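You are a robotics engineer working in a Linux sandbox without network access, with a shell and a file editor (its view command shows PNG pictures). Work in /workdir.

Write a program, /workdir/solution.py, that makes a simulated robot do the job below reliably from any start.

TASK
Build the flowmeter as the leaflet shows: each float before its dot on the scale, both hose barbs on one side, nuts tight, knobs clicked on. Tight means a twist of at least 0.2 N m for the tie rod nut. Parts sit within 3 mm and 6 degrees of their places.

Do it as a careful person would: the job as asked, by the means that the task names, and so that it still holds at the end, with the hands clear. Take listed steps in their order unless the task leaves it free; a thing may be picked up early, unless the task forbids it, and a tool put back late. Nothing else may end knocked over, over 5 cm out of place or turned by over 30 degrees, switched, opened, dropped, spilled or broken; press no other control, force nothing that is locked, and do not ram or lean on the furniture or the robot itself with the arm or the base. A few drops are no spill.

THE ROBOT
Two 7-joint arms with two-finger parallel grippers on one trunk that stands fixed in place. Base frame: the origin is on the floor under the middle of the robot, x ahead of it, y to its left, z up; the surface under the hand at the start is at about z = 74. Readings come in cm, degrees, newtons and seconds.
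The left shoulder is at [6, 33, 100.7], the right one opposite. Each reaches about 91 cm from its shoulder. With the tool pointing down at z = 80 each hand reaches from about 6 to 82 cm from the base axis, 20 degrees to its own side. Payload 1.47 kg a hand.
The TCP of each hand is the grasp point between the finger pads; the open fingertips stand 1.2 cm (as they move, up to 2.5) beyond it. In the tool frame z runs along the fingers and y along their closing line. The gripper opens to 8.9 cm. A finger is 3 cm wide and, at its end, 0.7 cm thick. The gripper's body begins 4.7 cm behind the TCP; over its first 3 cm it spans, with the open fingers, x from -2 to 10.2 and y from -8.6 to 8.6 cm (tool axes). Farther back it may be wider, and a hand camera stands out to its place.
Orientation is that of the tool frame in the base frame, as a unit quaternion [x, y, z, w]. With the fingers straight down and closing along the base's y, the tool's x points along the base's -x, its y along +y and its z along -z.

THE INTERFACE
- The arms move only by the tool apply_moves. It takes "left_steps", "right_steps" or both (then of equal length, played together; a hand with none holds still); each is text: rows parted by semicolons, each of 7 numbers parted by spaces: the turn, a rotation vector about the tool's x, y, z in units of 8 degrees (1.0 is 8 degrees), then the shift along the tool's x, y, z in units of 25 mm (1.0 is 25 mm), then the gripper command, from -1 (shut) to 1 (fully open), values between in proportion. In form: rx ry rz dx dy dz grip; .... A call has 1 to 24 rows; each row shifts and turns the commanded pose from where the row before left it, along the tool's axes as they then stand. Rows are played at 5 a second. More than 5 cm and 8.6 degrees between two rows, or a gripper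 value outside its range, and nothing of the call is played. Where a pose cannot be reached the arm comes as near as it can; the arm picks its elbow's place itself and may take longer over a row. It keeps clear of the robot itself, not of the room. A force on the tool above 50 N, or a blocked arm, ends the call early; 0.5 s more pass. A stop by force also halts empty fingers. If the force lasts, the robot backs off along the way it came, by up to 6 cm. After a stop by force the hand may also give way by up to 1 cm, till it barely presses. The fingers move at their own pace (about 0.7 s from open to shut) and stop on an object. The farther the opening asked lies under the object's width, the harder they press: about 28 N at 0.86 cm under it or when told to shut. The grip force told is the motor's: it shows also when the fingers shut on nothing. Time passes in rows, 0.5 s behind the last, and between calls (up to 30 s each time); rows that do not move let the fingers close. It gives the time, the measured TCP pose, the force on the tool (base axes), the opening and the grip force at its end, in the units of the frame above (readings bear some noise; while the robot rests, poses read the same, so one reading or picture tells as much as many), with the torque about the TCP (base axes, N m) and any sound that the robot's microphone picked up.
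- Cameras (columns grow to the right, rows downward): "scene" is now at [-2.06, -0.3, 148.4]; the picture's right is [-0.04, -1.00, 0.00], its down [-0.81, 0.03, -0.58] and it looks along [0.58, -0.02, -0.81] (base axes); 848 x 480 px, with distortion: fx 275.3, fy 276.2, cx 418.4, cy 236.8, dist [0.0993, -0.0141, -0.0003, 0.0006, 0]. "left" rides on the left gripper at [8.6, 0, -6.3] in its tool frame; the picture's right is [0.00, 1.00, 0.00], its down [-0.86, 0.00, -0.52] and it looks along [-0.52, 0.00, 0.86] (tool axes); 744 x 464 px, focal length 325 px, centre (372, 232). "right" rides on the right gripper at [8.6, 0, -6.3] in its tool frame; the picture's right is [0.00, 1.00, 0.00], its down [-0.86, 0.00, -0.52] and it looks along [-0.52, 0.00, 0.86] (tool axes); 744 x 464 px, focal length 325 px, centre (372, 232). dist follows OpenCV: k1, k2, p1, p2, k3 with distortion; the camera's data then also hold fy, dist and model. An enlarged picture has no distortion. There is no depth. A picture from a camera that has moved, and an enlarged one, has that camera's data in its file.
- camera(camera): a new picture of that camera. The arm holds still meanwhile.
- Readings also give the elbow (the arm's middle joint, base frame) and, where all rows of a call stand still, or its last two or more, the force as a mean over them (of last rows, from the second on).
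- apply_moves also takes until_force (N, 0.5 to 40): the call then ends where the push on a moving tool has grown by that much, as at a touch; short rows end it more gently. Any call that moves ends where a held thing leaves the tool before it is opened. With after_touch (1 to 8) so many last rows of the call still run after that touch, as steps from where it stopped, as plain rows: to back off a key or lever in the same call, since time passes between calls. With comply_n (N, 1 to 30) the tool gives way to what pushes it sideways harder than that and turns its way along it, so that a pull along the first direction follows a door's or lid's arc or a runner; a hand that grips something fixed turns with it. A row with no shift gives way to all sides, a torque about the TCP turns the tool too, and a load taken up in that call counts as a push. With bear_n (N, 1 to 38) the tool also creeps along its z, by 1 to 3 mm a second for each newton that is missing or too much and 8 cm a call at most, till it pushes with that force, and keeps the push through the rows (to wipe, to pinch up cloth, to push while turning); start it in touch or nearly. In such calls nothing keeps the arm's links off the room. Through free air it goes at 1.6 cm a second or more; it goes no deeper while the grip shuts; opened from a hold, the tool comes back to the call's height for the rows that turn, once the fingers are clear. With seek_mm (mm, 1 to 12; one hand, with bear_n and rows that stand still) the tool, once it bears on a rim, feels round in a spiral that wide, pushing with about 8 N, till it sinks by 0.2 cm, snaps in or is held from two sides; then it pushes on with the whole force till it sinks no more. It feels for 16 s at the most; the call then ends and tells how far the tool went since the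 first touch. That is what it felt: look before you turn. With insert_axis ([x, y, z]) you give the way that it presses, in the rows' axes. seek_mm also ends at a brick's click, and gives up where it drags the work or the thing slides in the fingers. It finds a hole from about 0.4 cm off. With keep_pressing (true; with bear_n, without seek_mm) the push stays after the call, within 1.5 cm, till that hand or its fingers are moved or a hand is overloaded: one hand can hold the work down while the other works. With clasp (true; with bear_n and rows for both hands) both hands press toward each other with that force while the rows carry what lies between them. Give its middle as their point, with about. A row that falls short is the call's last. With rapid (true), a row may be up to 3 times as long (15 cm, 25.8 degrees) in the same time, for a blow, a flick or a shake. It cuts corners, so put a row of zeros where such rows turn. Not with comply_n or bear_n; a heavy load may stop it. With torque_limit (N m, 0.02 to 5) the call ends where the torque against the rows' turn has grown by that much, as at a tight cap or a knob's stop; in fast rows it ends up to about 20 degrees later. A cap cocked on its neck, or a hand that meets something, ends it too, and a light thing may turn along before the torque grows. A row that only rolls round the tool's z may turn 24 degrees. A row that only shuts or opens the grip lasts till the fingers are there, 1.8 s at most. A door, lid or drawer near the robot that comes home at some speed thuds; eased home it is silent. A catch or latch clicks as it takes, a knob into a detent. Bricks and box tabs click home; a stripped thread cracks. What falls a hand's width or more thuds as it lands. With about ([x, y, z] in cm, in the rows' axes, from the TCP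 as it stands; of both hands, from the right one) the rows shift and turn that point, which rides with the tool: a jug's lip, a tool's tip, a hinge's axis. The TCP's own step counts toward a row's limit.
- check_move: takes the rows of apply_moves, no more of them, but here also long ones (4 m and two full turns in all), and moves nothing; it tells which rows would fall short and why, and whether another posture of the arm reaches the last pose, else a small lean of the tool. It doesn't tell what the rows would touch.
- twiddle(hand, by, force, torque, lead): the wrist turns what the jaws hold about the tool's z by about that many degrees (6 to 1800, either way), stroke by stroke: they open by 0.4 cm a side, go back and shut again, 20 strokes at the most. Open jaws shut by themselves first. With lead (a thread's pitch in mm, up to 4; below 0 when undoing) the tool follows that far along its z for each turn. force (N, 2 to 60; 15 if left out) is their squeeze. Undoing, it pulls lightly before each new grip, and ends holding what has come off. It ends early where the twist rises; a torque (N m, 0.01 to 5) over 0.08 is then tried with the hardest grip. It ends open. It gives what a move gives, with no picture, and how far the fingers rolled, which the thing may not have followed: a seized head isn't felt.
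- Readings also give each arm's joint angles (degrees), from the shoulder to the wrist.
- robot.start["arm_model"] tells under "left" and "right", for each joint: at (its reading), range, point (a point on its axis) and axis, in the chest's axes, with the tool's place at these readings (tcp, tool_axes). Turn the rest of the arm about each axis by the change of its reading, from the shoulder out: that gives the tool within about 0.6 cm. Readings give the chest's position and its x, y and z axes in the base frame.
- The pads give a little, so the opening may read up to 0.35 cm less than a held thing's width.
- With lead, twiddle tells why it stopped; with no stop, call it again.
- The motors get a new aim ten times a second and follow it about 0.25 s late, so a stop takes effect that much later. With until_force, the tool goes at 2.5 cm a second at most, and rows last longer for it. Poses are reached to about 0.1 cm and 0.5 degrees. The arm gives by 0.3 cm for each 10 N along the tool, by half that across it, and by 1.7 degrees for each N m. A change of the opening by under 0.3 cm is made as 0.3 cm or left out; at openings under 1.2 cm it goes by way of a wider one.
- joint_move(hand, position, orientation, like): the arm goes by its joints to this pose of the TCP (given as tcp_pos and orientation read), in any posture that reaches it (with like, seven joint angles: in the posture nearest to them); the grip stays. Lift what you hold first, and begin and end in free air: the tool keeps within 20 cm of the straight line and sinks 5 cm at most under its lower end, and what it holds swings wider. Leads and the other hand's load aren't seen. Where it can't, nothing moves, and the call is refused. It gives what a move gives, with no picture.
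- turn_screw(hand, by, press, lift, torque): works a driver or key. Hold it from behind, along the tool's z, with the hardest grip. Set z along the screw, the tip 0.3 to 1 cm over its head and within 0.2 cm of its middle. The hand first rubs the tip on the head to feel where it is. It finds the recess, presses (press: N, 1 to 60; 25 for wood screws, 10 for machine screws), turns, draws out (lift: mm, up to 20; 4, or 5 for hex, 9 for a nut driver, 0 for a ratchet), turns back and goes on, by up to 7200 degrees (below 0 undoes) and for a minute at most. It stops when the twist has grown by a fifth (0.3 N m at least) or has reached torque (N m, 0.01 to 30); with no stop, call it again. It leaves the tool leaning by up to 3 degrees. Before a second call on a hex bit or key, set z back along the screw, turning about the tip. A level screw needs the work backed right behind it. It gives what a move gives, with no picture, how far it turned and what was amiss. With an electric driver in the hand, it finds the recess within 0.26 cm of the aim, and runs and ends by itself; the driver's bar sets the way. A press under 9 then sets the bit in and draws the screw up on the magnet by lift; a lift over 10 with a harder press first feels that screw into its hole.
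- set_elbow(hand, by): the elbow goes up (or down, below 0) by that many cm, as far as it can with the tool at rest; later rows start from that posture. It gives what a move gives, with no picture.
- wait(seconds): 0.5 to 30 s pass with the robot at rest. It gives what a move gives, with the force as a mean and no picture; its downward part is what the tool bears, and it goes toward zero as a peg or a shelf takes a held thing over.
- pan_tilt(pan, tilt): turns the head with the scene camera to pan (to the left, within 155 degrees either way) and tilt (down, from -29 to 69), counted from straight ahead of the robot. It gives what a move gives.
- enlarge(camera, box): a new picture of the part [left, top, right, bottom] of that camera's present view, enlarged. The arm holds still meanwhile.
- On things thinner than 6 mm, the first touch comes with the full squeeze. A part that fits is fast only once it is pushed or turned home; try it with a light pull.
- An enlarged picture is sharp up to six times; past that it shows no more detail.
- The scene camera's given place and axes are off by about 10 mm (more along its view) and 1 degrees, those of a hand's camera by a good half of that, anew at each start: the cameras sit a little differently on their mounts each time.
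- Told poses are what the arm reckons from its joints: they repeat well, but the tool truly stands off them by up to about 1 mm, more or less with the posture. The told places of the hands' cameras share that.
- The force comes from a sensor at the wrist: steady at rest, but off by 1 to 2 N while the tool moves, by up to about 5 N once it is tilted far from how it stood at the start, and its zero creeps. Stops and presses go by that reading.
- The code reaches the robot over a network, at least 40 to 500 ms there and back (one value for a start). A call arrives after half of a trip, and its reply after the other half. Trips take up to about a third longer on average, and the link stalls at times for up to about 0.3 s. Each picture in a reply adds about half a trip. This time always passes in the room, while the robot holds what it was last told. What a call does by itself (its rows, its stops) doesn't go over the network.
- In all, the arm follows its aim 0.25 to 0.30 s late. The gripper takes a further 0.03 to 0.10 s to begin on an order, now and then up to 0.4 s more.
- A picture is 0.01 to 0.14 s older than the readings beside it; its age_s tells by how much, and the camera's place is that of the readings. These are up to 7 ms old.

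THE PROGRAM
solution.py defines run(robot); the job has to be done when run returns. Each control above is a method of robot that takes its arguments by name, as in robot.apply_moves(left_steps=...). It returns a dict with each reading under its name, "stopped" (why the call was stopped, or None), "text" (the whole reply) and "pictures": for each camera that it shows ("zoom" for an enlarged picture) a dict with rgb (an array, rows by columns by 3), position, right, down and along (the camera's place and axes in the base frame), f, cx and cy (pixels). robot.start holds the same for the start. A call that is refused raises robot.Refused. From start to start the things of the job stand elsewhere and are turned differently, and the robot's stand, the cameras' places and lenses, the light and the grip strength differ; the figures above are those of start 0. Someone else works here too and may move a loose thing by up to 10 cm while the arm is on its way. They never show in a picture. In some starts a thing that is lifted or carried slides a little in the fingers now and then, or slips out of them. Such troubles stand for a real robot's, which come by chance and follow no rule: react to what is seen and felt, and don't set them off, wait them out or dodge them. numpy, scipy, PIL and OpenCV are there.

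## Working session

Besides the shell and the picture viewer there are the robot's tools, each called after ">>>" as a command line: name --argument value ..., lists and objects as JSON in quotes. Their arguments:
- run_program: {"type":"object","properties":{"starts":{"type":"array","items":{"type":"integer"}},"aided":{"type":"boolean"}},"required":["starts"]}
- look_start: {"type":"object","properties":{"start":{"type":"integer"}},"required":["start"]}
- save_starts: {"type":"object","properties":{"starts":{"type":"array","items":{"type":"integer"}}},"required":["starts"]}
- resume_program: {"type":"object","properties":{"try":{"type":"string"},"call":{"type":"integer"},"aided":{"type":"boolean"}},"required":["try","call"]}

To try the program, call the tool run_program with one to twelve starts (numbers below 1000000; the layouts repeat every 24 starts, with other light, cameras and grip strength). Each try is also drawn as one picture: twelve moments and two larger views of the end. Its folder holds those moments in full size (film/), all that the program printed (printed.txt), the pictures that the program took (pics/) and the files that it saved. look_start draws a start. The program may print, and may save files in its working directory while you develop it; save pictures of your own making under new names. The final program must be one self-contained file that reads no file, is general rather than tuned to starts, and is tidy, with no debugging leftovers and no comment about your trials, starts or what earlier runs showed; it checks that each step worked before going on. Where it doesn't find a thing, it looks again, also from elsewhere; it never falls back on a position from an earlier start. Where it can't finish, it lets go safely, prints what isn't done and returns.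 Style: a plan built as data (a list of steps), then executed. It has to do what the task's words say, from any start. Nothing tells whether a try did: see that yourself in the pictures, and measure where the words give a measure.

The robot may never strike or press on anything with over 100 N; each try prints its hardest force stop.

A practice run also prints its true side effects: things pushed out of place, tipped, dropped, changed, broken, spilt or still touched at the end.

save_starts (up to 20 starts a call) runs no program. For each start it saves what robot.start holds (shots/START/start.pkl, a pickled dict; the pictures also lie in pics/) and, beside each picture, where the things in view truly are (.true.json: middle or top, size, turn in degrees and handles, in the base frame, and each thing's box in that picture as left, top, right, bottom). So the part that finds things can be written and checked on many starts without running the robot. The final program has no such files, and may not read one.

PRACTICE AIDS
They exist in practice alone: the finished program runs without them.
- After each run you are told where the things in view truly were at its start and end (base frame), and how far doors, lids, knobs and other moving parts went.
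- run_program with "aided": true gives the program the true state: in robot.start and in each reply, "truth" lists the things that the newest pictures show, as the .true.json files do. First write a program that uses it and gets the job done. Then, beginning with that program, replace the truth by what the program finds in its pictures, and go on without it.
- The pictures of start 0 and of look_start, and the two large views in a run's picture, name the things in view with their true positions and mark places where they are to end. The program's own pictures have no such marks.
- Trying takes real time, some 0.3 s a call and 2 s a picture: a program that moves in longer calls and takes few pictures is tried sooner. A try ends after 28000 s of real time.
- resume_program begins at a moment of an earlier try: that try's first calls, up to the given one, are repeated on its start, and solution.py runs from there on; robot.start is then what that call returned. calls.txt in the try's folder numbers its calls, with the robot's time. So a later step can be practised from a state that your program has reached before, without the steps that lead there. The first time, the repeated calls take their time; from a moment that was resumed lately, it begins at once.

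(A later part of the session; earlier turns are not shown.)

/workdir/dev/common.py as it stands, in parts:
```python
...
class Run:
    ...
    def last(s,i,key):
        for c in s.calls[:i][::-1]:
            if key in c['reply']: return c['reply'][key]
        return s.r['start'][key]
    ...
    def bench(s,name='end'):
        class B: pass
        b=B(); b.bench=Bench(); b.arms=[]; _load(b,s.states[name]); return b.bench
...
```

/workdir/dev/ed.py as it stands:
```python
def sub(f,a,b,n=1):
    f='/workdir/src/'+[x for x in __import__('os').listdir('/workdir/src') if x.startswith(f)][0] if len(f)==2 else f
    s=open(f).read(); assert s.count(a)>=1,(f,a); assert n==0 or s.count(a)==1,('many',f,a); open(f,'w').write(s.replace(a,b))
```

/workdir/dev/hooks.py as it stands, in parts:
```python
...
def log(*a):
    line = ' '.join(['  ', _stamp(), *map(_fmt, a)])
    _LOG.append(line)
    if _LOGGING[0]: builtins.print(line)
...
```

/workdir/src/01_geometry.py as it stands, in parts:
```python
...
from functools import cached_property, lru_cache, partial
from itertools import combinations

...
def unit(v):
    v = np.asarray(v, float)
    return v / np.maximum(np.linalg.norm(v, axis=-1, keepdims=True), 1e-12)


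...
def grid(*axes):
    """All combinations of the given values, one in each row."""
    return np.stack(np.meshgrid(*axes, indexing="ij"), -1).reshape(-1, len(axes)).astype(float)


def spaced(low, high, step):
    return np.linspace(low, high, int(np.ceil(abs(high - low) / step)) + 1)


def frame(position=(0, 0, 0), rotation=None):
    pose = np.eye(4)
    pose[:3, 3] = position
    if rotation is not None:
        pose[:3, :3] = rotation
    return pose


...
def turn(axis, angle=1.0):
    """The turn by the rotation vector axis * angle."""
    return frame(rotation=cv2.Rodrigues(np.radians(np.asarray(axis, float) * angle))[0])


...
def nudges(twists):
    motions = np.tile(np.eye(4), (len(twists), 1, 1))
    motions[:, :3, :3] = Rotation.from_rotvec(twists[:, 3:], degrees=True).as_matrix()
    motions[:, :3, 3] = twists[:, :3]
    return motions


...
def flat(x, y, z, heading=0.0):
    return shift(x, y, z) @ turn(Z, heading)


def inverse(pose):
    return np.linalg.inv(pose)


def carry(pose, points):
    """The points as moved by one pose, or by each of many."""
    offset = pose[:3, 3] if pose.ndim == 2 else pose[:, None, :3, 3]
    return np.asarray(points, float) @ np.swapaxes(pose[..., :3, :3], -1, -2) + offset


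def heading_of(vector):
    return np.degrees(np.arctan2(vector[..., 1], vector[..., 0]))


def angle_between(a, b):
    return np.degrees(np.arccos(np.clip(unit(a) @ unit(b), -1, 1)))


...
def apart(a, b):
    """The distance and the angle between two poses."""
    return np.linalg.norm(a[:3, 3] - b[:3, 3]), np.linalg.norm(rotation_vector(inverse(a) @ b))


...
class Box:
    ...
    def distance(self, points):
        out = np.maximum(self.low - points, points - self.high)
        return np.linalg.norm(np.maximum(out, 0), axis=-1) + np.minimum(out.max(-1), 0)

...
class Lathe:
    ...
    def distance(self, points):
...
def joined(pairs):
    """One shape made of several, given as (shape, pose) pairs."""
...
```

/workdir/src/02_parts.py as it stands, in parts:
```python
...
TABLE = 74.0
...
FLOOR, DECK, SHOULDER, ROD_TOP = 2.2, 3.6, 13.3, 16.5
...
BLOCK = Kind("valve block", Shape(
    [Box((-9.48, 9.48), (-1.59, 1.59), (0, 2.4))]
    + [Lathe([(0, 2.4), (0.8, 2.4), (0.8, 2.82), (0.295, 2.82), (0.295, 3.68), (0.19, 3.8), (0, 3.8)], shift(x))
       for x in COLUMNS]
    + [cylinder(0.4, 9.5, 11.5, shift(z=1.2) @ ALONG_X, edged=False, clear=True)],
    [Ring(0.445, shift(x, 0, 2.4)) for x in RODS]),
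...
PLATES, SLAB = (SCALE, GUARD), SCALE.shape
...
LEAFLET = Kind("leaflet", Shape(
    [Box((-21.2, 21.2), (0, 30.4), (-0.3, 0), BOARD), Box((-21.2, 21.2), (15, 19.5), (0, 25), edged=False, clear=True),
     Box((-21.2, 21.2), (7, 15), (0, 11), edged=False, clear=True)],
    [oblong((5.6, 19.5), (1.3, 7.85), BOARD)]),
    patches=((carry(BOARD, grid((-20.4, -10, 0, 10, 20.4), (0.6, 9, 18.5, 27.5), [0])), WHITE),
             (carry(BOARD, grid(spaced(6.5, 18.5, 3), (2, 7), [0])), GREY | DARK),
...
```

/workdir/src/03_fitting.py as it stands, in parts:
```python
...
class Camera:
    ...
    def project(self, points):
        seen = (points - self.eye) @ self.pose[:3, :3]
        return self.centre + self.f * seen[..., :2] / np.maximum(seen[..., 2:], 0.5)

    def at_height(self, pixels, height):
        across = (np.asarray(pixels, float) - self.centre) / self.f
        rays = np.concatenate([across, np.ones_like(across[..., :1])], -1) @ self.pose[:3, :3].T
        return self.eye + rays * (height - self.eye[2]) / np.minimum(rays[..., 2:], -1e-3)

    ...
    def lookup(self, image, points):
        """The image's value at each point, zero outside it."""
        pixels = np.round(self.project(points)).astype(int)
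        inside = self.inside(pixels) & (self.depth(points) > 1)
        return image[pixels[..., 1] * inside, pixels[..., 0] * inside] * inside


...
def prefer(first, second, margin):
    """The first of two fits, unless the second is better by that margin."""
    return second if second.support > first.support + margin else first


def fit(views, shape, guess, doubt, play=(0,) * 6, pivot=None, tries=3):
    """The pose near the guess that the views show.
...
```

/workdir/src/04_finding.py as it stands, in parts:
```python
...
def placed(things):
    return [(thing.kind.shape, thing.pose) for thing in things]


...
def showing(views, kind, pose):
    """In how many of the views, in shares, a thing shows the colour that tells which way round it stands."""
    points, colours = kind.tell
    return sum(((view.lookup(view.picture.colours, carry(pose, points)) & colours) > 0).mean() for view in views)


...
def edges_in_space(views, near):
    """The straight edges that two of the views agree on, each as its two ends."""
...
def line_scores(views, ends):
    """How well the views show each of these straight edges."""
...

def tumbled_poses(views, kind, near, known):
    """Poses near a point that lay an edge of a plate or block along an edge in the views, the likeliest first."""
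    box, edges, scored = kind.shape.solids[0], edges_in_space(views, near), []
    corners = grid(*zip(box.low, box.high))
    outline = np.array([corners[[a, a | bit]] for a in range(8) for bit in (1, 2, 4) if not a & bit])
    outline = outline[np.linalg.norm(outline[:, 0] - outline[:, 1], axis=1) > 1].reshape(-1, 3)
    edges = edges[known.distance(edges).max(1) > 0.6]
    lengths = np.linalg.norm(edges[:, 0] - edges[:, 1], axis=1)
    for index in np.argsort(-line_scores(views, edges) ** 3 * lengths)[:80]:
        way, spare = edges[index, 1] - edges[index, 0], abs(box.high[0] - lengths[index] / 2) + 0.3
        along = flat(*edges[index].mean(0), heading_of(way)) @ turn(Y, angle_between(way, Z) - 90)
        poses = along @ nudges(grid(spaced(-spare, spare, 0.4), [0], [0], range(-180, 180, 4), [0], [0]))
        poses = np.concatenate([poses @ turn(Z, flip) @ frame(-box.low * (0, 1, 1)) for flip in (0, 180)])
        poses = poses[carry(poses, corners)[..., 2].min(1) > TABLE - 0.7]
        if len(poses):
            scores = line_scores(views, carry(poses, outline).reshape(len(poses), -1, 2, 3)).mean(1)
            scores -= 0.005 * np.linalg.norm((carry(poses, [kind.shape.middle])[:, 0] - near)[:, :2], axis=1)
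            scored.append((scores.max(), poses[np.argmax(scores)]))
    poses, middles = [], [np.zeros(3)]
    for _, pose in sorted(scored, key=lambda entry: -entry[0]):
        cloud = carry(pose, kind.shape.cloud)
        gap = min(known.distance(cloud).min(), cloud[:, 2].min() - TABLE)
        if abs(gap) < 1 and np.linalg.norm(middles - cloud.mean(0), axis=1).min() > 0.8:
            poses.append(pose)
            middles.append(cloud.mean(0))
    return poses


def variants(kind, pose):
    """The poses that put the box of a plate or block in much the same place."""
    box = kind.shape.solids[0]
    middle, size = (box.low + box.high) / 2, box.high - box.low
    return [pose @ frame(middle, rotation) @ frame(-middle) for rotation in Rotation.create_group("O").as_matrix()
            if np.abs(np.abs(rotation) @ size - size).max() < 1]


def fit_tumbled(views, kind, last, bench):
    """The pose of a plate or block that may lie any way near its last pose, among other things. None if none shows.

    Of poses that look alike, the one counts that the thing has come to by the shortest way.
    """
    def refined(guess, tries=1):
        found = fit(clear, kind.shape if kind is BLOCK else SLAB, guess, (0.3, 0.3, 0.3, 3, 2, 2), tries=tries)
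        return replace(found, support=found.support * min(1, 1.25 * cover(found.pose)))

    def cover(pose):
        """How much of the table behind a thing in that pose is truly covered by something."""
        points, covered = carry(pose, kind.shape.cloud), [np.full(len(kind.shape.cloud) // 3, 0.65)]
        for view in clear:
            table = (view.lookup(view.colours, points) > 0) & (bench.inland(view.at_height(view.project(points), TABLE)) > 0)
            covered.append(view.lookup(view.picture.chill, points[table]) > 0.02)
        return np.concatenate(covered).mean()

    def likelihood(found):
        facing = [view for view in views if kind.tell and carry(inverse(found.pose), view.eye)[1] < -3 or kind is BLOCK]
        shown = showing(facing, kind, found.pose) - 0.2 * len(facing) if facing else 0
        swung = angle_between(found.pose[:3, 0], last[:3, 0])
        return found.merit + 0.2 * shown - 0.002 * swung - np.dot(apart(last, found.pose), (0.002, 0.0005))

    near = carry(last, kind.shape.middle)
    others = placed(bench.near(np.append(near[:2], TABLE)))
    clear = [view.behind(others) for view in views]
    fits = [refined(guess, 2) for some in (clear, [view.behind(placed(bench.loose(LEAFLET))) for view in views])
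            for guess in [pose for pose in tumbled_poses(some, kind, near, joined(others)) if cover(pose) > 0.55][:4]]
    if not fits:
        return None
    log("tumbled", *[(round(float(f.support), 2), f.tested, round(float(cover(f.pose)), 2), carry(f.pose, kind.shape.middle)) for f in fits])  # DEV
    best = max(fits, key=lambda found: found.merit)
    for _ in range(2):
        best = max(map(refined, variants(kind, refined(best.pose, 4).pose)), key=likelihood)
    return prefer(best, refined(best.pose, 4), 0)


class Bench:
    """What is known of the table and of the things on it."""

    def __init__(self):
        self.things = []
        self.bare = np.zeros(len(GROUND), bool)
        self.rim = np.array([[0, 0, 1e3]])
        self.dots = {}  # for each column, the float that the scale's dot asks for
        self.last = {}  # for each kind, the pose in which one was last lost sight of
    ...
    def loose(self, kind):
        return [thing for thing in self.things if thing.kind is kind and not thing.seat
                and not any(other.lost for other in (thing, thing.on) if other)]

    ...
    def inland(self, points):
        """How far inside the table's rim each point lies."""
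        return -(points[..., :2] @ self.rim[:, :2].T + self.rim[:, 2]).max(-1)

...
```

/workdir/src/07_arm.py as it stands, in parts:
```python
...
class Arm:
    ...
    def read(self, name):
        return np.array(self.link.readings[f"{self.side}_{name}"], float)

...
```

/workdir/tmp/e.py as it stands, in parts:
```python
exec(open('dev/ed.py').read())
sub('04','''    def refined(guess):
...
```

View /workdir/tmp/a.png

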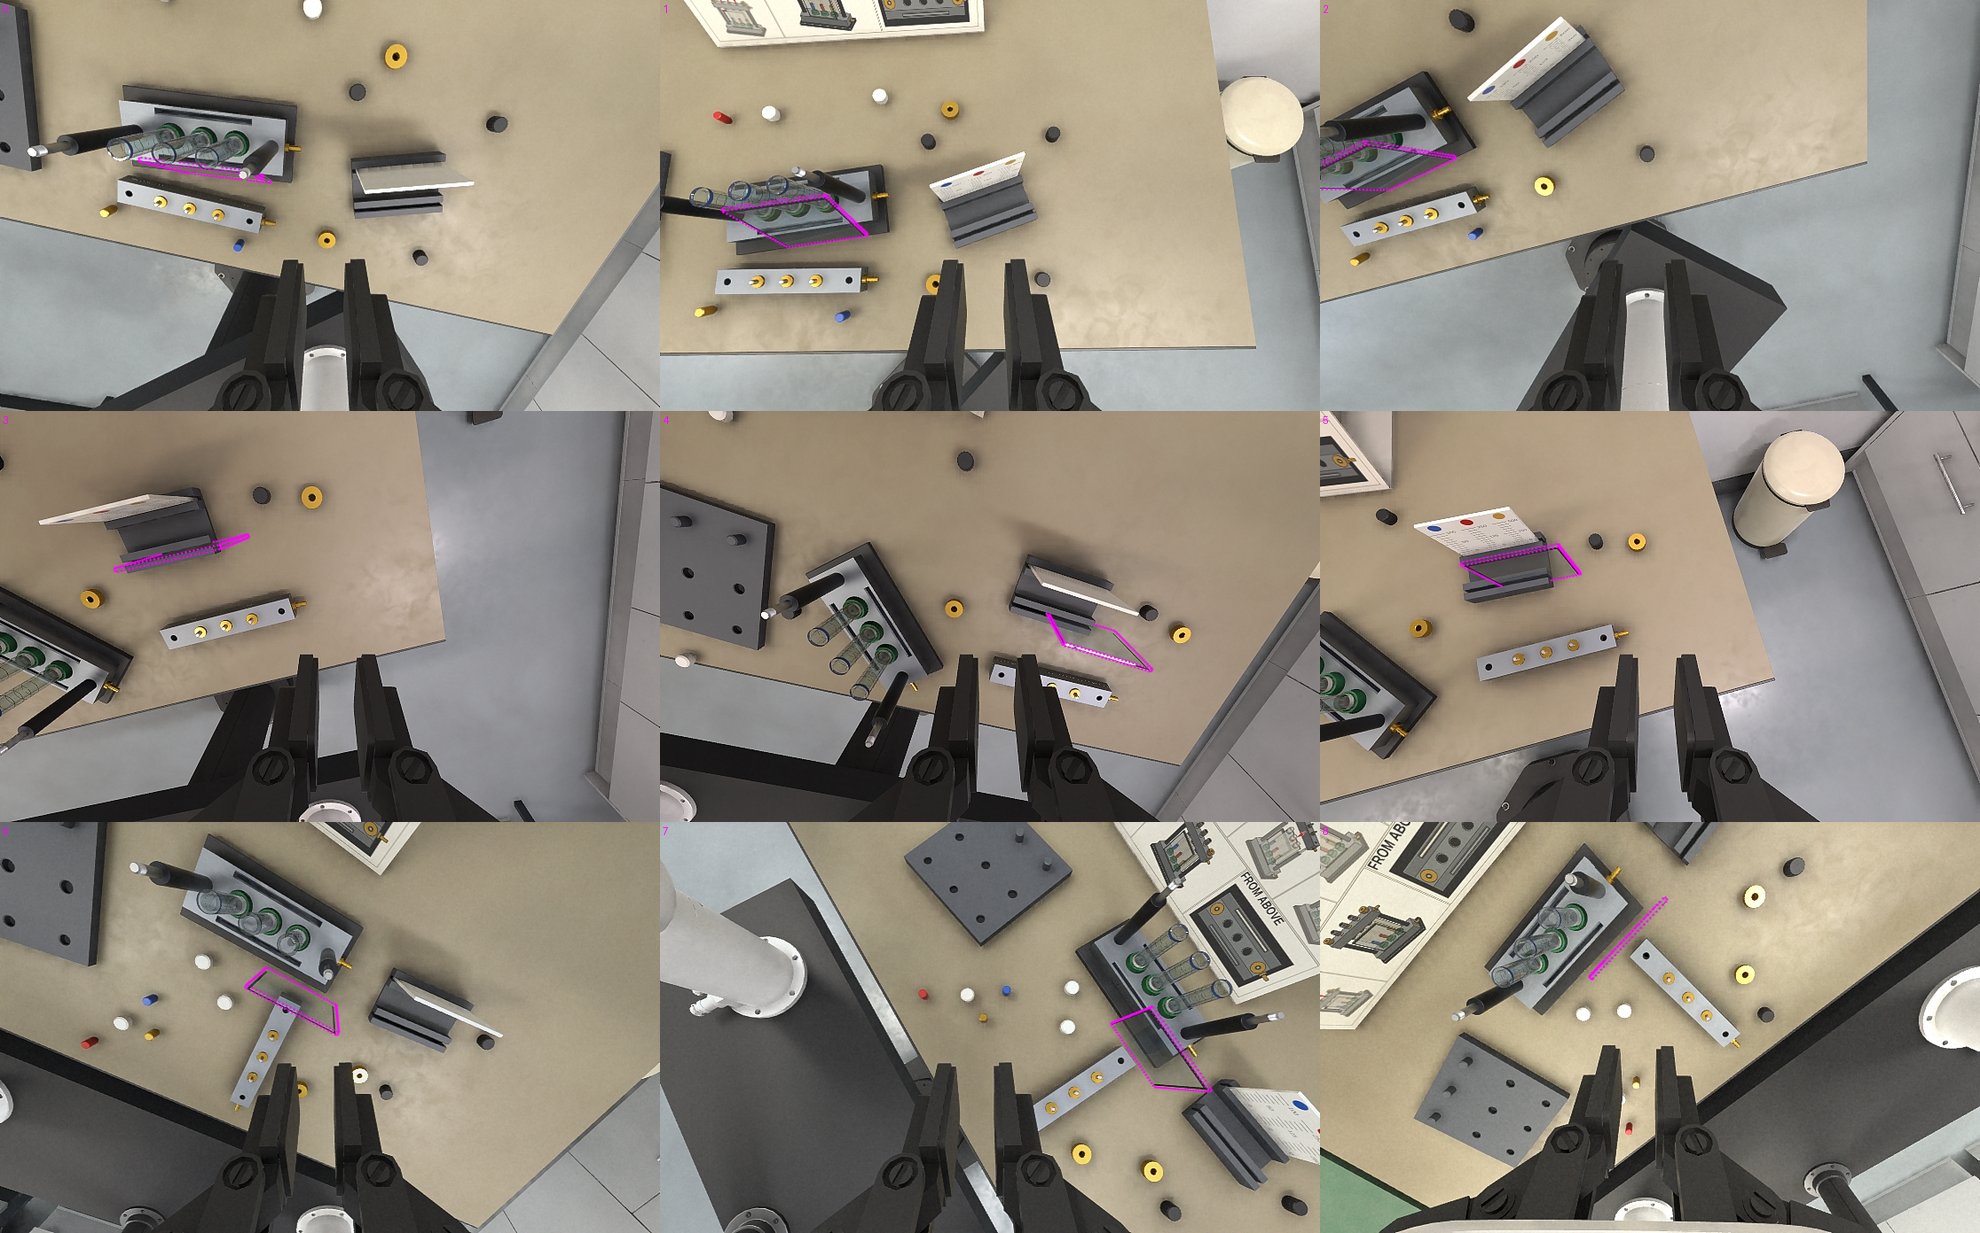

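```bash
cd /workdir && python - <<'E'
exec(open('dev/ed.py').read())
s=open('src/04_finding.py').read()
a=s.index('def tumbled_poses'); b=s.index('def variants')
s=s[:a]+'''def clearest_edges(views, near, known):
    """The longest and clearest of the straight edges around a point that are not part of a known shape."""
    edges = edges_in_space(views, near)
    edges = edges[known.distance(edges).max(1) > 0.6]
    lengths = np.linalg.norm(edges[:, 0] - edges[:, 1], axis=1)
    return edges[np.argsort(-line_scores(views, edges) ** 3 * lengths)[:70]]


def landings(shape, last):
    """Where the bottom edge of a plate or block may land if it falls straight from a pose."""
    edge = carry(last, grid((-1, 1), [0], [0]) * shape.solids[0].high) * (1, 1, 0)
    across = unit(np.cross(edge[1] - edge[0], Z))
    return edge + (grid(spaced(-4, 4, 0.4), TABLE + np.array([0, 0.6, 1.15, DECK - 0.7, DECK])) @ [across, Z])[:, None]


def tumbled_poses(views, kind, edges, near, known):
    """Poses that lay an edge of a plate or block along one of the edges, the likeliest first."""
    box, scored = kind.shape.solids[0], []
    corners = grid(*zip(box.low, box.high))
    outline = np.array([corners[[a, a | bit]] for a in range(8) for bit in (1, 2, 4) if not a & bit])
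    outline = outline[np.linalg.norm(outline[:, 0] - outline[:, 1], axis=1) > 1].reshape(-1, 3)
    for start, end in edges:
        spare = abs(box.high[0] - np.linalg.norm(end - start) / 2) + 0.3
        along = flat(*(start + end) / 2, heading_of(end - start)) @ turn(Y, angle_between(end - start, Z) - 90)
        poses = along @ nudges(grid(spaced(-spare, spare, 0.4), [0], [0], range(-180, 180, 4), [0], [0]))
        poses = np.concatenate([poses @ turn(Z, flip) @ frame(-box.low * (0, 1, 1)) for flip in (0, 180)])
        poses = poses[carry(poses, corners)[..., 2].min(1) > TABLE - 0.7]
        if len(poses):
            scores = line_scores(views, carry(poses, outline).reshape(len(poses), -1, 2, 3)).mean(1)
            scores -= 0.005 * np.linalg.norm((carry(poses, [kind.shape.middle])[:, 0] - near)[:, :2], axis=1)
            scored.append((scores.max(), poses[np.argmax(scores)]))
    middles = [np.zeros(3)]
    for _, pose in sorted(scored, key=lambda entry: -entry[0]):
        cloud = carry(pose, kind.shape.cloud)
        gap = min(known.distance(cloud).min(), cloud[:, 2].min() - TABLE)
        if abs(gap) < 1 and np.linalg.norm(middles - cloud.mean(0), axis=1).min() > 0.8:
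            middles.append(cloud.mean(0))
            yield pose


'''+s[b:]
a=s.index('def fit_tumbled'); b=s.index('class Bench:')
s=s[:a]+'''def fit_tumbled(views, kind, last, bench):
    """The pose of a plate or block that may lie any way near its last pose, among other things. None if none shows.

    Of poses that look alike, the one counts that the thing has come to by the shortest way.
    """
    def refined(guess, tries=1):
        found = fit(clear, kind.shape if kind is BLOCK else SLAB, guess, (0.3, 0.3, 0.3, 3, 2, 2), tries=tries)
        return replace(found, support=found.support * min(1, 1.25 * cover(found.pose)))

    def cover(pose):
        """How much of the table behind a thing in that pose is hidden by something unknown."""
        points, covered = carry(pose, kind.shape.cloud), [np.full(len(kind.shape.cloud) // 3, 0.65)]
        for view in clear:
            behind = view.at_height(view.project(points), TABLE)
            bare = (view.lookup(view.colours, behind) > 0) & (bench.inland(behind) > 0)
            covered.append(view.lookup(view.picture.chill, behind[bare]) > 0.02)
        taken = any(np.linalg.norm(thing.middle - points.mean(0)) < 1.2 for thing in others if thing.kind in PLATES)
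        return np.concatenate(covered).mean() * (not taken)

    def likelihood(found):
        facing = [view for view in views if kind.tell and carry(inverse(found.pose), view.eye)[1] < -3 or kind is BLOCK]
        shown = showing(facing, kind, found.pose) - 0.2 * len(facing) if facing else 0
        swung = angle_between(found.pose[:3, 0], last[:3, 0])
        return found.merit + 0.2 * shown - 0.002 * swung - np.dot(apart(last, found.pose), (0.002, 0.0005))

    near, fits = carry(last, kind.shape.middle), []
    others = bench.near(np.append(near[:2], TABLE))
    known = joined(placed(others))
    clear, wide = ([view.behind(placed(things)) for view in views] for things in (others, bench.loose(LEAFLET)))
    for edges in (landings(kind.shape, last), clearest_edges(clear, near, known), clearest_edges(wide, near, known)):
        guesses = (pose for pose in tumbled_poses(views, kind, edges, near, known) if cover(pose) > 0.55)
        fits += [refined(guess, 2) for guess in islice(guesses, 3)]
    if not fits:
        return None
    log("tumbled", *[(round(float(f.support), 2), f.tested, round(float(cover(f.pose)), 2), carry(f.pose, kind.shape.middle)) for f in fits])  # DEV
    best = max(fits, key=lambda found: found.merit)
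    for _ in range(2):
        best = max(map(refined, variants(kind, refined(best.pose, 4).pose)), key=likelihood)
    return prefer(best, refined(best.pose, 4), 0)


'''+s[b:]
open('src/04_finding.py','w').write(s)
sub('01','from itertools import combinations','from itertools import combinations, islice')
E
(python dev/t13.py 4 27 28 29 4 11 14 19 22 0 2 7 9 12 13 15 17 20 > tmp/o1 2>&1 &  python dev/t13.py 4 23 25 1 3 6 8 21 10 16 18 24 26 > tmp/o2 2>&1; wait); cut -c1-230 tmp/o1 tmp/o2
```

```text
0 scale plate 17.2s err 0.1 sup 0.80/465 tilt 0/0 yaw 66/67 swung -18 | 0.34, 444, 0.64 0.27, 498, 0.6 0.25, 431, 0.55 0.8, 465, 0.95 0.78, 465, 0.95 0.36, 399, 0.65 0.8, 465, 0.95 0.78, 465, 0.95 0.36, 344, 0.65
2 scale plate 11.3s err 0.5 sup 0.60/327 tilt 0/5 yaw -1/-1 swung -0 | 0.62, 376, 0.79 0.52, 369, 0.79 0.56, 301, 0.78 0.63, 295, 0.81 0.61, 297, 0.81 0.26, 295, 0.6 0.61, 327, 0.78 0.38, 329, 0.74 0.43, 352, 0.75
4 tube guard 18.8s err 0.6 sup 0.59/382 tilt 0/3 yaw -90/-90 swung 0 | 0.36, 430, 0.6 0.36, 291, 0.67 0.34, 357, 0.65 0.57, 358, 0.8 0.58, 401, 0.85 0.43, 322, 0.71 0.6, 390, 0.77 0.32, 265, 0.59 0.42, 456, 0.63
7 scale plate 14.8s err 0.2 sup 0.68/335 tilt 22/23 yaw -150/-151 swung 0 | 0.36, 395, 0.65 0.35, 354, 0.64 0.41, 305, 0.65 0.53, 312, 0.74 0.37, 463, 0.65 0.34, 393, 0.65 0.67, 336, 0.75 0.37, 463, 0.65 0.34, 393, 0.65
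9 scale plate 12.1s err 0.2 sup 0.63/389 tilt 9/9 yaw 113/113 swung 0 | 0.4, 332, 0.65 0.37, 412, 0.66 0.43, 441, 0.66 0.41, 437, 0.69 0.3, 430, 0.58 0.63, 389, 0.66 0.5, 357, 0.65 0.38, 418, 0.66
11 tube guard 11.7s err 0.1 sup 0.73/356 tilt 0/1 yaw -93/-93 swung -0 | 0.31, 421, 0.6 0.3, 479, 0.61 0.31, 354, 0.54 0.76, 358, 0.89 0.62, 343, 0.87 0.62, 363, 0.89 0.51, 438, 0.83 0.4, 418, 0.83 0.31, 470, 0.62
12 scale plate 12.8s err 0.2 sup 0.90/422 tilt 72/72 yaw -106/-106 swung 32 | 0.23, 209, 0.68 0.33, 283, 0.66 0.28, 321, 0.69 0.9, 423, 0.96 0.68, 421, 0.93 0.52, 418, 0.94 0.89, 423, 0.96 0.33, 396, 0.65 0.33, 384, 0.91
13 scale plate 14.8s err 0.1 sup 0.85/400 tilt 90/91 yaw 83/83 swung -16 | 0.24, 411, 0.84 0.29, 441, 0.87 0.28, 438, 0.82 0.85, 400, 0.95 0.4, 460, 0.71 0.36, 439, 0.7 0.85, 400, 0.95 0.4, 460, 0.71 0.36, 439, 0.7
14 tube guard 11.8s err 0.4 sup 0.79/333 tilt 97/96 yaw -152/-153 swung 6 | 0.34, 289, 0.59 0.28, 249, 0.61 0.36, 327, 0.57 0.77, 336, 0.96 0.7, 342, 0.96 0.46, 311, 0.89 0.77, 336, 0.96 0.19, 335, 0.73 0.42, 403, 0.85
15 scale plate 11.0s err 0.1 sup 0.81/366 tilt 105/105 yaw -171/-171 swung -13 | 0.31, 353, 0.56 0.36, 403, 0.65 0.39, 414, 0.68 0.8, 366, 0.94 0.69, 327, 0.94 0.51, 355, 0.93 0.81, 366, 0.94 0.69, 327, 0.94 0.66, 297, 0.94
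17 scale plate 10.7s err 0.3 sup 0.70/354 tilt 90/89 yaw -149/-149 swung 17 | 0.07, 401, 0.8 0.06, 393, 0.79 0.1, 454, 0.65 0.72, 356, 0.97 0.56, 361, 0.95 0.48, 191, 0.69 0.72, 356, 0.97 0.26, 375, 0.62 0.19, 325, 0.57
19 tube guard 15.5s err 4.0 sup 0.46/461 tilt 21/19 yaw -127/-126 swung -0 | 0.43, 334, 0.65 0.5, 464, 0.65 0.37, 276, 0.64 0.41, 403, 0.8 0.46, 373, 0.75 0.46, 356, 0.86 0.47, 480, 0.63 0.0, 336, 0.0 0.41, 403, 0.8
20 scale plate 12.0s err 0.1 sup 0.84/404 tilt 75/75 yaw -136/-136 swung -8 | 0.2, 472, 0.64 0.21, 423, 0.65 0.27, 443, 0.58 0.84, 405, 0.97 0.84, 405, 0.97 0.32, 374, 0.59 0.26, 433, 0.56
22 tube guard 16.3s err 0.1 sup 0.77/336 tilt 86/88 yaw -75/-75 swung 16 | 0.15, 467, 0.57 0.24, 426, 0.87 0.21, 397, 0.89 0.76, 333, 0.95 0.55, 358, 0.91 0.42, 347, 0.87 0.76, 333, 0.95 0.58, 360, 0.91 0.42, 339, 0.78
27 tube guard 9.9s err 0.1 sup 0.88/363 tilt 90/89 yaw -154/-154 swung -2 | 0.58, 386, 0.89 0.67, 369, 0.92 0.48, 394, 0.87 0.86, 339, 0.93 0.51, 308, 0.85 0.31, 416, 0.65 0.37, 290, 0.56 0.34, 343, 0.57 0.33, 372, 0.65
28 tube guard 14.4s err 0.0 sup 0.87/494 tilt 90/90 yaw -154/-154 swung -2 | 0.87, 494, 0.94 0.8, 496, 0.94 0.43, 526, 0.88 0.87, 494, 0.94 0.36, 437, 0.74 0.37, 423, 0.85 0.37, 423, 0.85 0.27, 420, 0.52 0.41, 427, 0.65
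29 tube guard 17.6s err 0.1 sup 0.88/374 tilt 90/90 yaw -154/-154 swung -2 | 0.89, 375, 0.94 0.86, 375, 0.93 0.33, 433, 0.88 0.87, 374, 0.93 0.51, 396, 0.85 0.23, 468, 0.56 0.69, 397, 0.92 0.32, 529, 0.58 0.43, 485, 0.7
1 valve block 32.4s err 0.1 sup 0.71/1247 tilt 14/13 yaw -138/-138 swung 31 | 0.29, 1203, 0.79 0.29, 834, 0.75 0.19, 1186, 0.57 0.57, 446, 0.88 0.55, 465, 0.81 0.72, 1249, 0.76 0.55, 465, 0.81 0.55, 446, 0.88 0.4, 1218, 0.73
3 valve block 31.1s err 0.2 sup 0.67/1089 tilt 16/16 yaw -121/-121 swung -107 | 0.44, 1102, 0.63 0.66, 1091, 0.74 0.34, 405, 0.72 0.44, 1098, 0.63 0.66, 1091, 0.74 0.38, 379, 0.64
6 valve block 30.2s err 0.9 sup 0.38/941 tilt 8/76 yaw -117/-117 swung -24 | 0.39, 1254, 0.73 0.41, 1254, 0.79 0.34, 1230, 0.8 0.5, 1169, 0.75 0.48, 406, 0.8 0.57, 409, 0.84 0.48, 406, 0.8 0.52, 436, 0.84 0.47, 1205, 0.76
8 valve block 27.2s err 1.0 sup 0.62/408 tilt 0/161 yaw -159/-159 swung -9 | 0.4, 715, 0.65 0.36, 714, 0.68 0.45, 595, 0.77 0.45, 1164, 0.7 0.5, 452, 0.75 0.26, 1168, 0.63 0.45, 1164, 0.7 0.6, 407, 0.75 0.32, 615, 0.64
10 valve block 34.9s err 0.1 sup 0.58/1227 tilt 5/5 yaw 162/162 swung 24 | 0.15, 1102, 0.56 0.14, 626, 0.57 0.19, 996, 0.59 0.73, 435, 0.83 0.73, 441, 0.87 0.59, 1232, 0.7 0.74, 436, 0.83 0.73, 441, 0.87 0.4, 1208, 0.77
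16 valve block 25.8s err 0.1 sup 0.75/1132 tilt 9/8 yaw -155/-156 swung 3 | 0.5, 105, 0.63 0.44, 218, 0.59 0.27, 195, 0.51 0.8, 1138, 0.79 0.25, 649, 0.7 0.31, 355, 0.65 0.35, 422, 0.79 0.34, 425, 0.72 0.36, 436, 0.72
18 valve block 27.2s err 0.7 sup 0.52/666 tilt 8/116 yaw -169/-169 swung 13 | 0.23, 1216, 0.69 0.22, 447, 0.7 0.22, 651, 0.75 0.46, 396, 0.83 0.44, 482, 0.76 0.37, 1230, 0.68 0.46, 396, 0.83 0.44, 482, 0.76 0.38, 257, 0.59
21 valve block 27.5s err 0.1 sup 0.83/652 tilt 90/90 yaw -135/-135 swung 0 | 0.82, 653, 0.87 0.82, 653, 0.92 0.22, 1129, 0.88 0.82, 653, 0.92 0.49, 589, 0.8 0.24, 1171, 0.61 0.82, 653, 0.92 0.49, 416, 0.64 0.4, 436, 0.61
23 scale plate 12.6s err 0.2 sup 0.68/427 tilt 90/90 yaw -95/-95 swung -3 | 0.34, 335, 0.79 0.33, 372, 0.79 0.27, 400, 0.81 0.69, 427, 0.95 0.61, 437, 0.94 0.62, 345, 0.94 0.69, 427, 0.95 0.61, 437, 0.94 0.62, 345, 0.94
24 valve block 25.1s err 0.1 sup 0.60/1072 tilt 0/0 yaw -70/-70 swung 18 | 0.34, 199, 0.57 0.23, 1278, 0.59 0.14, 422, 0.56 0.73, 433, 0.81 0.6, 1102, 0.71 0.75, 406, 0.8 0.73, 433, 0.81 0.6, 1102, 0.71 0.75, 406, 0.8
25 scale plate 10.1s err 0.1 sup 0.84/337 tilt 8/8 yaw -1/-1 swung -0 | 0.42, 284, 0.59 0.46, 325, 0.69 0.41, 277, 0.58 0.75, 333, 0.75 0.52, 396, 0.72 0.54, 369, 0.69
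26 valve block 43.7s err 0.2 sup 0.70/727 tilt 90/90 yaw 152/152 swung 66 | 0.59, 951, 0.8 0.7, 724, 0.85 0.48, 964, 0.84 0.7, 724, 0.85 0.36, 587, 0.68 0.33, 786, 0.6
```

```bash
cd /workdir && ls && wc -l src/* && cat src/08_cell.py
```

```text
build.py
dev
mont.py
old
pics
runs
shots
solution.py
src
start0
tmp
   272 src/01_geometry.py
   179 src/02_parts.py
   299 src/03_fitting.py
   522 src/04_finding.py
    69 src/05_kinematics.py
   654 src/06_planning.py
   165 src/07_arm.py
   225 src/08_cell.py
   499 src/09_skills.py
    63 src/10_plan.py
  2947 total


# ---------------------------------------------------------------- moving about, and looking for things

HIGH = TABLE + 32
NEARBY = spaced(-2, 2, 0.2)


class Cell:
    """The two arms at the bench. One of them works while the other is parked."""

    def __init__(self, robot):
        self.link = Link(robot)
        self.arms = [Arm(self.link, side) for side in ("left", "right")]
        self.bench = Bench()
        self.planner = Planner(self.bench, self.arms)
        self.ahead = robot.start["head pan, tilt"][0]
        self.watch = None  # where the latest work was done

    def carriers(self):
        return [arm for arm in self.arms if arm.load]

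    def travel(self, arm, goal, opening=None):
        """Takes a hand to a pose by a free way, once the other one is parked. An empty one gets that opening."""
        for other in self.arms:
            if other is not arm:
                self.park(other)
        arm.parked, arm.perch = False, None
        self.move_over(arm, goal, arm.opening if arm.load or opening is None else opening)
        arm.perch = goal[2, 3]

    def move_over(self, arm, goal, opening):
        space = self.planner.space()
        distance, angle = apart(arm.aim, goal)
        widest = arm.load.kind.width if arm.load else max(opening, arm.opening)
        if distance < 2.5 and angle < 9 and space.under_way(goal, widest, arm.load) > 0.3:
            arm.opening = opening
            arm.follow([goal], step=1.5)
            return
        arm.raise_elbow()
        legs = arm.load and low_route(space, arm, goal) or plan_route(space, arm, goal, widest)
        log("route", len(legs[1]), [round(leg[-1][2, 3] - TABLE, 1) for leg in legs]) if arm.load else None  # DEV
        arm.opening = opening
        arm.follow(*legs, step=2.0 if arm.load else 4.5)

    def park(self, arm):
        if not arm.parked:
            bearing = self.ahead + 80 * np.sign(arm.chain.shoulder[1])
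            spot = flat(*arm.chain.shoulder[:2], HIGH, bearing) @ shift(42) @ turn(X, 180)
            self.move_over(arm, spot, arm.opening)
            arm.parked = True

    def viewpoints(self, arm):
        """Poses over the table from which the hand's camera looks down."""
        poses = np.array([flat(*arm.chain.shoulder[:2], height, bearing) @ shift(reach) @ turn(Y, -lean) @ turn(X, 180)
                          for bearing, reach, lean, height in grid(range(-120, 121, 15), (28, 40, 52, 64), (10, 40),
                                                                   [HIGH])])
        poses = poses[self.bench.inland(poses[:, :3, 3] + 22 * unit(poses[:, :3, 0] * (1, 1, 0))) > 0]
        return poses[arm.chain.solve(poses)[1] < 1.5] if len(poses) else poses

    def survey(self, done, near=None, views=(), limit=7):
        """Looks at the table from one place after another, most of all near a point, until done(views) holds."""
        views, cells = list(views), GROUND.reshape(*GROUND_SHAPE, 3)[::4, ::4].reshape(-1, 3)
        for count in range(limit + 1):
            if views:
                self.bench.update(views)
            if (result := done(views)) or count == limit:
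                return result
            reach = np.min([np.linalg.norm((cells - arm.chain.shoulder)[:, :2], axis=1) for arm in self.arms], axis=0)
            worth = (reach < 88) * np.clip(1 + self.bench.inland(cells) / 12, 0, 1)
            if near is not None:
                worth *= 0.01 + np.exp(-0.5 * (np.linalg.norm((cells - near)[:, :2], axis=1) / 12) ** 2)
            for view in views:
                seen = view.lookup(view.colours, cells) * (view.scale(cells) > 5)
                worth *= np.select([seen == TAN, seen > 0], [0.05, 0.5], 1)
            options = []
            for arm in self.carriers() or self.arms:
                clear = ~arm.camera_at(np.eye(4)).silhouette([(fingers(1.5), np.eye(4))], 10)
                for pose in self.viewpoints(arm):
                    camera = arm.camera_at(pose)
                    gain = worth @ (camera.lookup(clear, cells) * np.clip(camera.scale(cells) - 5, 0, 3))
                    fresh = all(np.linalg.norm(camera.eye - view.eye) > 9 for view in views)
                    options.append((gain * fresh * (1 - 0.2 * arm.parked), arm, pose))
            _, arm, pose = max(options, key=lambda option: option[0], default=(0, None, None))
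            if arm is None:
                raise Setback("the table is not in sight")
            self.travel(arm, pose, 1.5)
            views.append(arm.look().behind(arm.held()))

    def look_at(self, arm, point, suits=None):
        """A wide view from near a point, and from another side than the earlier ones."""
        self.planner.shunned.append(self.planner.lookout(arm, point, suits))
        self.travel(arm, self.planner.shunned[-1], 2.5)
        return arm.look()

    def study(self, kind, view, point):
        """Measures from two more sides a fallen round part that a view shows toward a point. Gives it, or None."""
        arm, (colour, height), close = self.planner.nearest_arm(point), kind.beacon, []
        for reach in (height, 0):
            back, earlier = view.eye - point, view
            points = point + grid(NEARBY, NEARBY, spaced(-2.5, 2.5 + reach, 0.2)) @ [X, Y, back / back[2]]
            focus = np.maximum(points.mean(0), (-np.inf, -np.inf, TABLE + height))
            view = self.look_at(arm, focus, lambda ways: angle_between(ways, back) > 30)
            point = crossing([earlier, view], colour, self.bench.decoys(kind), points)
            if point is None:
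                return None
            close.append(arm.look(point, 7 if kind.colour else 24))
        others = placed(thing for thing in self.bench.near(point) if thing.on or not thing.kind.colour)
        found = fit_fallen([view.behind(others) for view in close], kind, point)
        log("study", kind.name, found, carry(found.pose, kind.shape.middle), round(angle_between(found.pose[:3, 2], Z)), told(self, kind))  # DEV
        return self.bench.add_fallen(kind, found.pose) if found.support > 0.6 else None

    def trace(self, kind):
        """Looks from side after side for a plate or the block around its last pose, until two fits agree."""
        last, views, before = self.bench.last[kind], [], None
        spot = np.append(carry(last, kind.shape.middle)[:2], TABLE + 18)
        arm = self.planner.nearest_arm(spot)
        for count in range(7):
            views.append(self.look_at(arm, spot, lambda ways: np.all(
                [angle_between(ways, back) > 30 for back in [-Z] + [view.eye - spot for view in views[-2:]]], axis=0)))
            others = self.bench.near(spot - 15 * Z)
            landmarks = placed(thing for thing in others if thing.kind in LARGE and not thing.lost)
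            found = count > 1 and fit_tumbled(trued(views, arm.mount, landmarks)[-5:], kind, last, placed(others))
            log("trace", kind.name, found, found and carry(found.pose, kind.shape.middle), found and (round(angle_between(found.pose[:3, 2], Z)), round(heading_of(found.pose[:3, 0]))), told(self, kind)) if count > 1 else None  # DEV
            if found and found.support > 0.5:
                if before and max(np.divide(apart(before.pose, found.pose), (0.6, 5))) < 1:
                    return self.bench.add_fallen(kind, found.pose)
                spot[:2], before = carry(found.pose, kind.shape.middle)[:2], found
        return None

    def search(self, kind, limit=7):
        """Looks for one more thing of a kind, first where the latest work was done. Gives it, or None."""
        if kind in (*PLATES, BLOCK) and not self.carriers():
            self.bench.forget(*(thing for thing in self.bench.things if thing.kind is kind and thing.fallen))
            with suppress(Setback):
                if kind in self.bench.last and not self.bench.one(kind) and (thing := self.trace(kind)):
                    return thing
        known, tried, near = self.bench.loose(kind), [], self.watch
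        among_things = kind.round and near is not None and not self.carriers()

        def found(views):
            loose = self.bench.loose(kind)
            if len(loose) > len(known):
                return next(thing for thing in loose if thing not in known)
            points = self.bench.suspects(views[-1], kind) if among_things and views else []
            points = [point for point in points if all(np.linalg.norm(point - other) > 2.5 for other in tried)]
            for point in sorted(points, key=lambda point: np.linalg.norm((point - near)[:2]))[:2]:
                tried.append(point)
                with suppress(Setback):
                    if thing := self.study(kind, views[-1], point):
                        return thing
            return None

        views = []
        if among_things:
            with suppress(Setback):
                views.append(self.look_at(self.planner.nearest_arm(near), np.append(near[:2], TABLE + 14)))
        return self.survey(found, near, views, limit)

    def accounted_for(self, kind):
        """Whether all things of a kind are known: loose, in a hand or built in."""
        return self.bench.count(kind) + sum(arm.load.kind is kind for arm in self.carriers()) >= STOCK[kind]

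    def need(self, kind):
        """The loose things of a kind, searched for if none is known."""
        if not self.bench.loose(kind) and not self.search(kind):
            self.bench.forget(*(thing for thing in self.bench.things if thing.lost and thing.kind in (*SMALL, BLOCK)))
            raise Setback(f"no {kind.name} is to be found")
        return self.bench.loose(kind)

    def refit(self, thing, views, doubt=FLAT_DOUBT, pivot=None):
        """Measures a large thing anew in close views. If they do not show it there, it counts as lost."""
        others = [other for other in self.bench.near(thing.middle) if thing not in (other, other.on)]
        views, shape = [view.behind(placed(others)) for view in views], self.bench.whole(thing)
        level = flat(*thing.pose[:2, 3], TABLE, heading_of(thing.pose[:3, 0]))
        found = prefer(*(fit(views, shape, guess, doubt, (0, 0, 0.15, 0.25, 0.25, 0), pivot, tries=2)
                         for guess in (level, thing.pose)), 0)
        log("refit", thing.kind.name, found, inverse(thing.pose) @ found.pose)  # DEV
        if found.support < 0.45 or found.tested < 100:
            thing.lost = True
            raise Setback(f"the {thing.kind.name} is not where it was")
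        self.bench.move(thing, found.pose)

    def neighbours(self, thing):
        """What a thing stands on and what else stands there, as (shape, pose) pairs."""
        return placed(other for other in self.bench.things if other is not thing and thing.on in (other, other.on))

    def inspect(self, arm, thing):
        """Measures a thing from above before it is taken. Gives it as it is now known."""
        kind = thing.kind
        if kind.colour and not thing.on and not thing.fallen:
            return self.identify(arm, thing)
        if kind in PLATES and thing.fallen:
            return thing
        wide = arm.look()
        if thing.on or not (kind.round or thing.fallen):
            self.refit(thing.on or thing, [wide])
        if kind.round or thing.fallen:
            others, top = self.neighbours(thing), carry(thing.pose, kind.zone[1] * Z)
            found = fit([wide.behind(others), arm.look(top, 6).behind(others)], kind.shape, thing.pose,
                        (0.5, 0.5, 0, 0, 0, 0), (0, 0, 0.05, 1.5, 1.5, 2 * thing.fallen), frame(thing.middle))
            log("inspect", kind.name, found, inverse(thing.pose) @ found.pose)  # DEV
            if found.support < 0.55:
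                self.bench.forget(thing)
                raise Setback(f"the {kind.name} is not where it was")
            thing.pose = found.pose
        return thing

    def identify(self, arm, thing):
        """Tells which small part on the bare table is under the hand, and how it rests."""
        view, middle = arm.look(thing.middle, 11), thing.middle
        seen = [(other, hull) for other, hull in self.bench.note_small(view)
                if other.kind.colour == thing.kind.colour and np.linalg.norm(other.middle - middle) < 4]
        if seen:
            other, hull = min(seen, key=lambda pair: np.linalg.norm(pair[0].middle - middle))
            kind, found = examine(view, other, hull)
            log("examine", kind and kind.name, found, found and found.pose, told(self, thing.kind))  # DEV
            if found and found.support > 0.65:
                other.kind, other.pose = kind, found.pose
                return other
        self.bench.forget(*self.bench.small_at(middle))
        if fallen := self.study(thing.kind, view, middle):
            return fallen
        self.bench.things.append(replace(thing, lost=True))
        raise Setback(f"the {thing.kind.name} is not where it was")
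```

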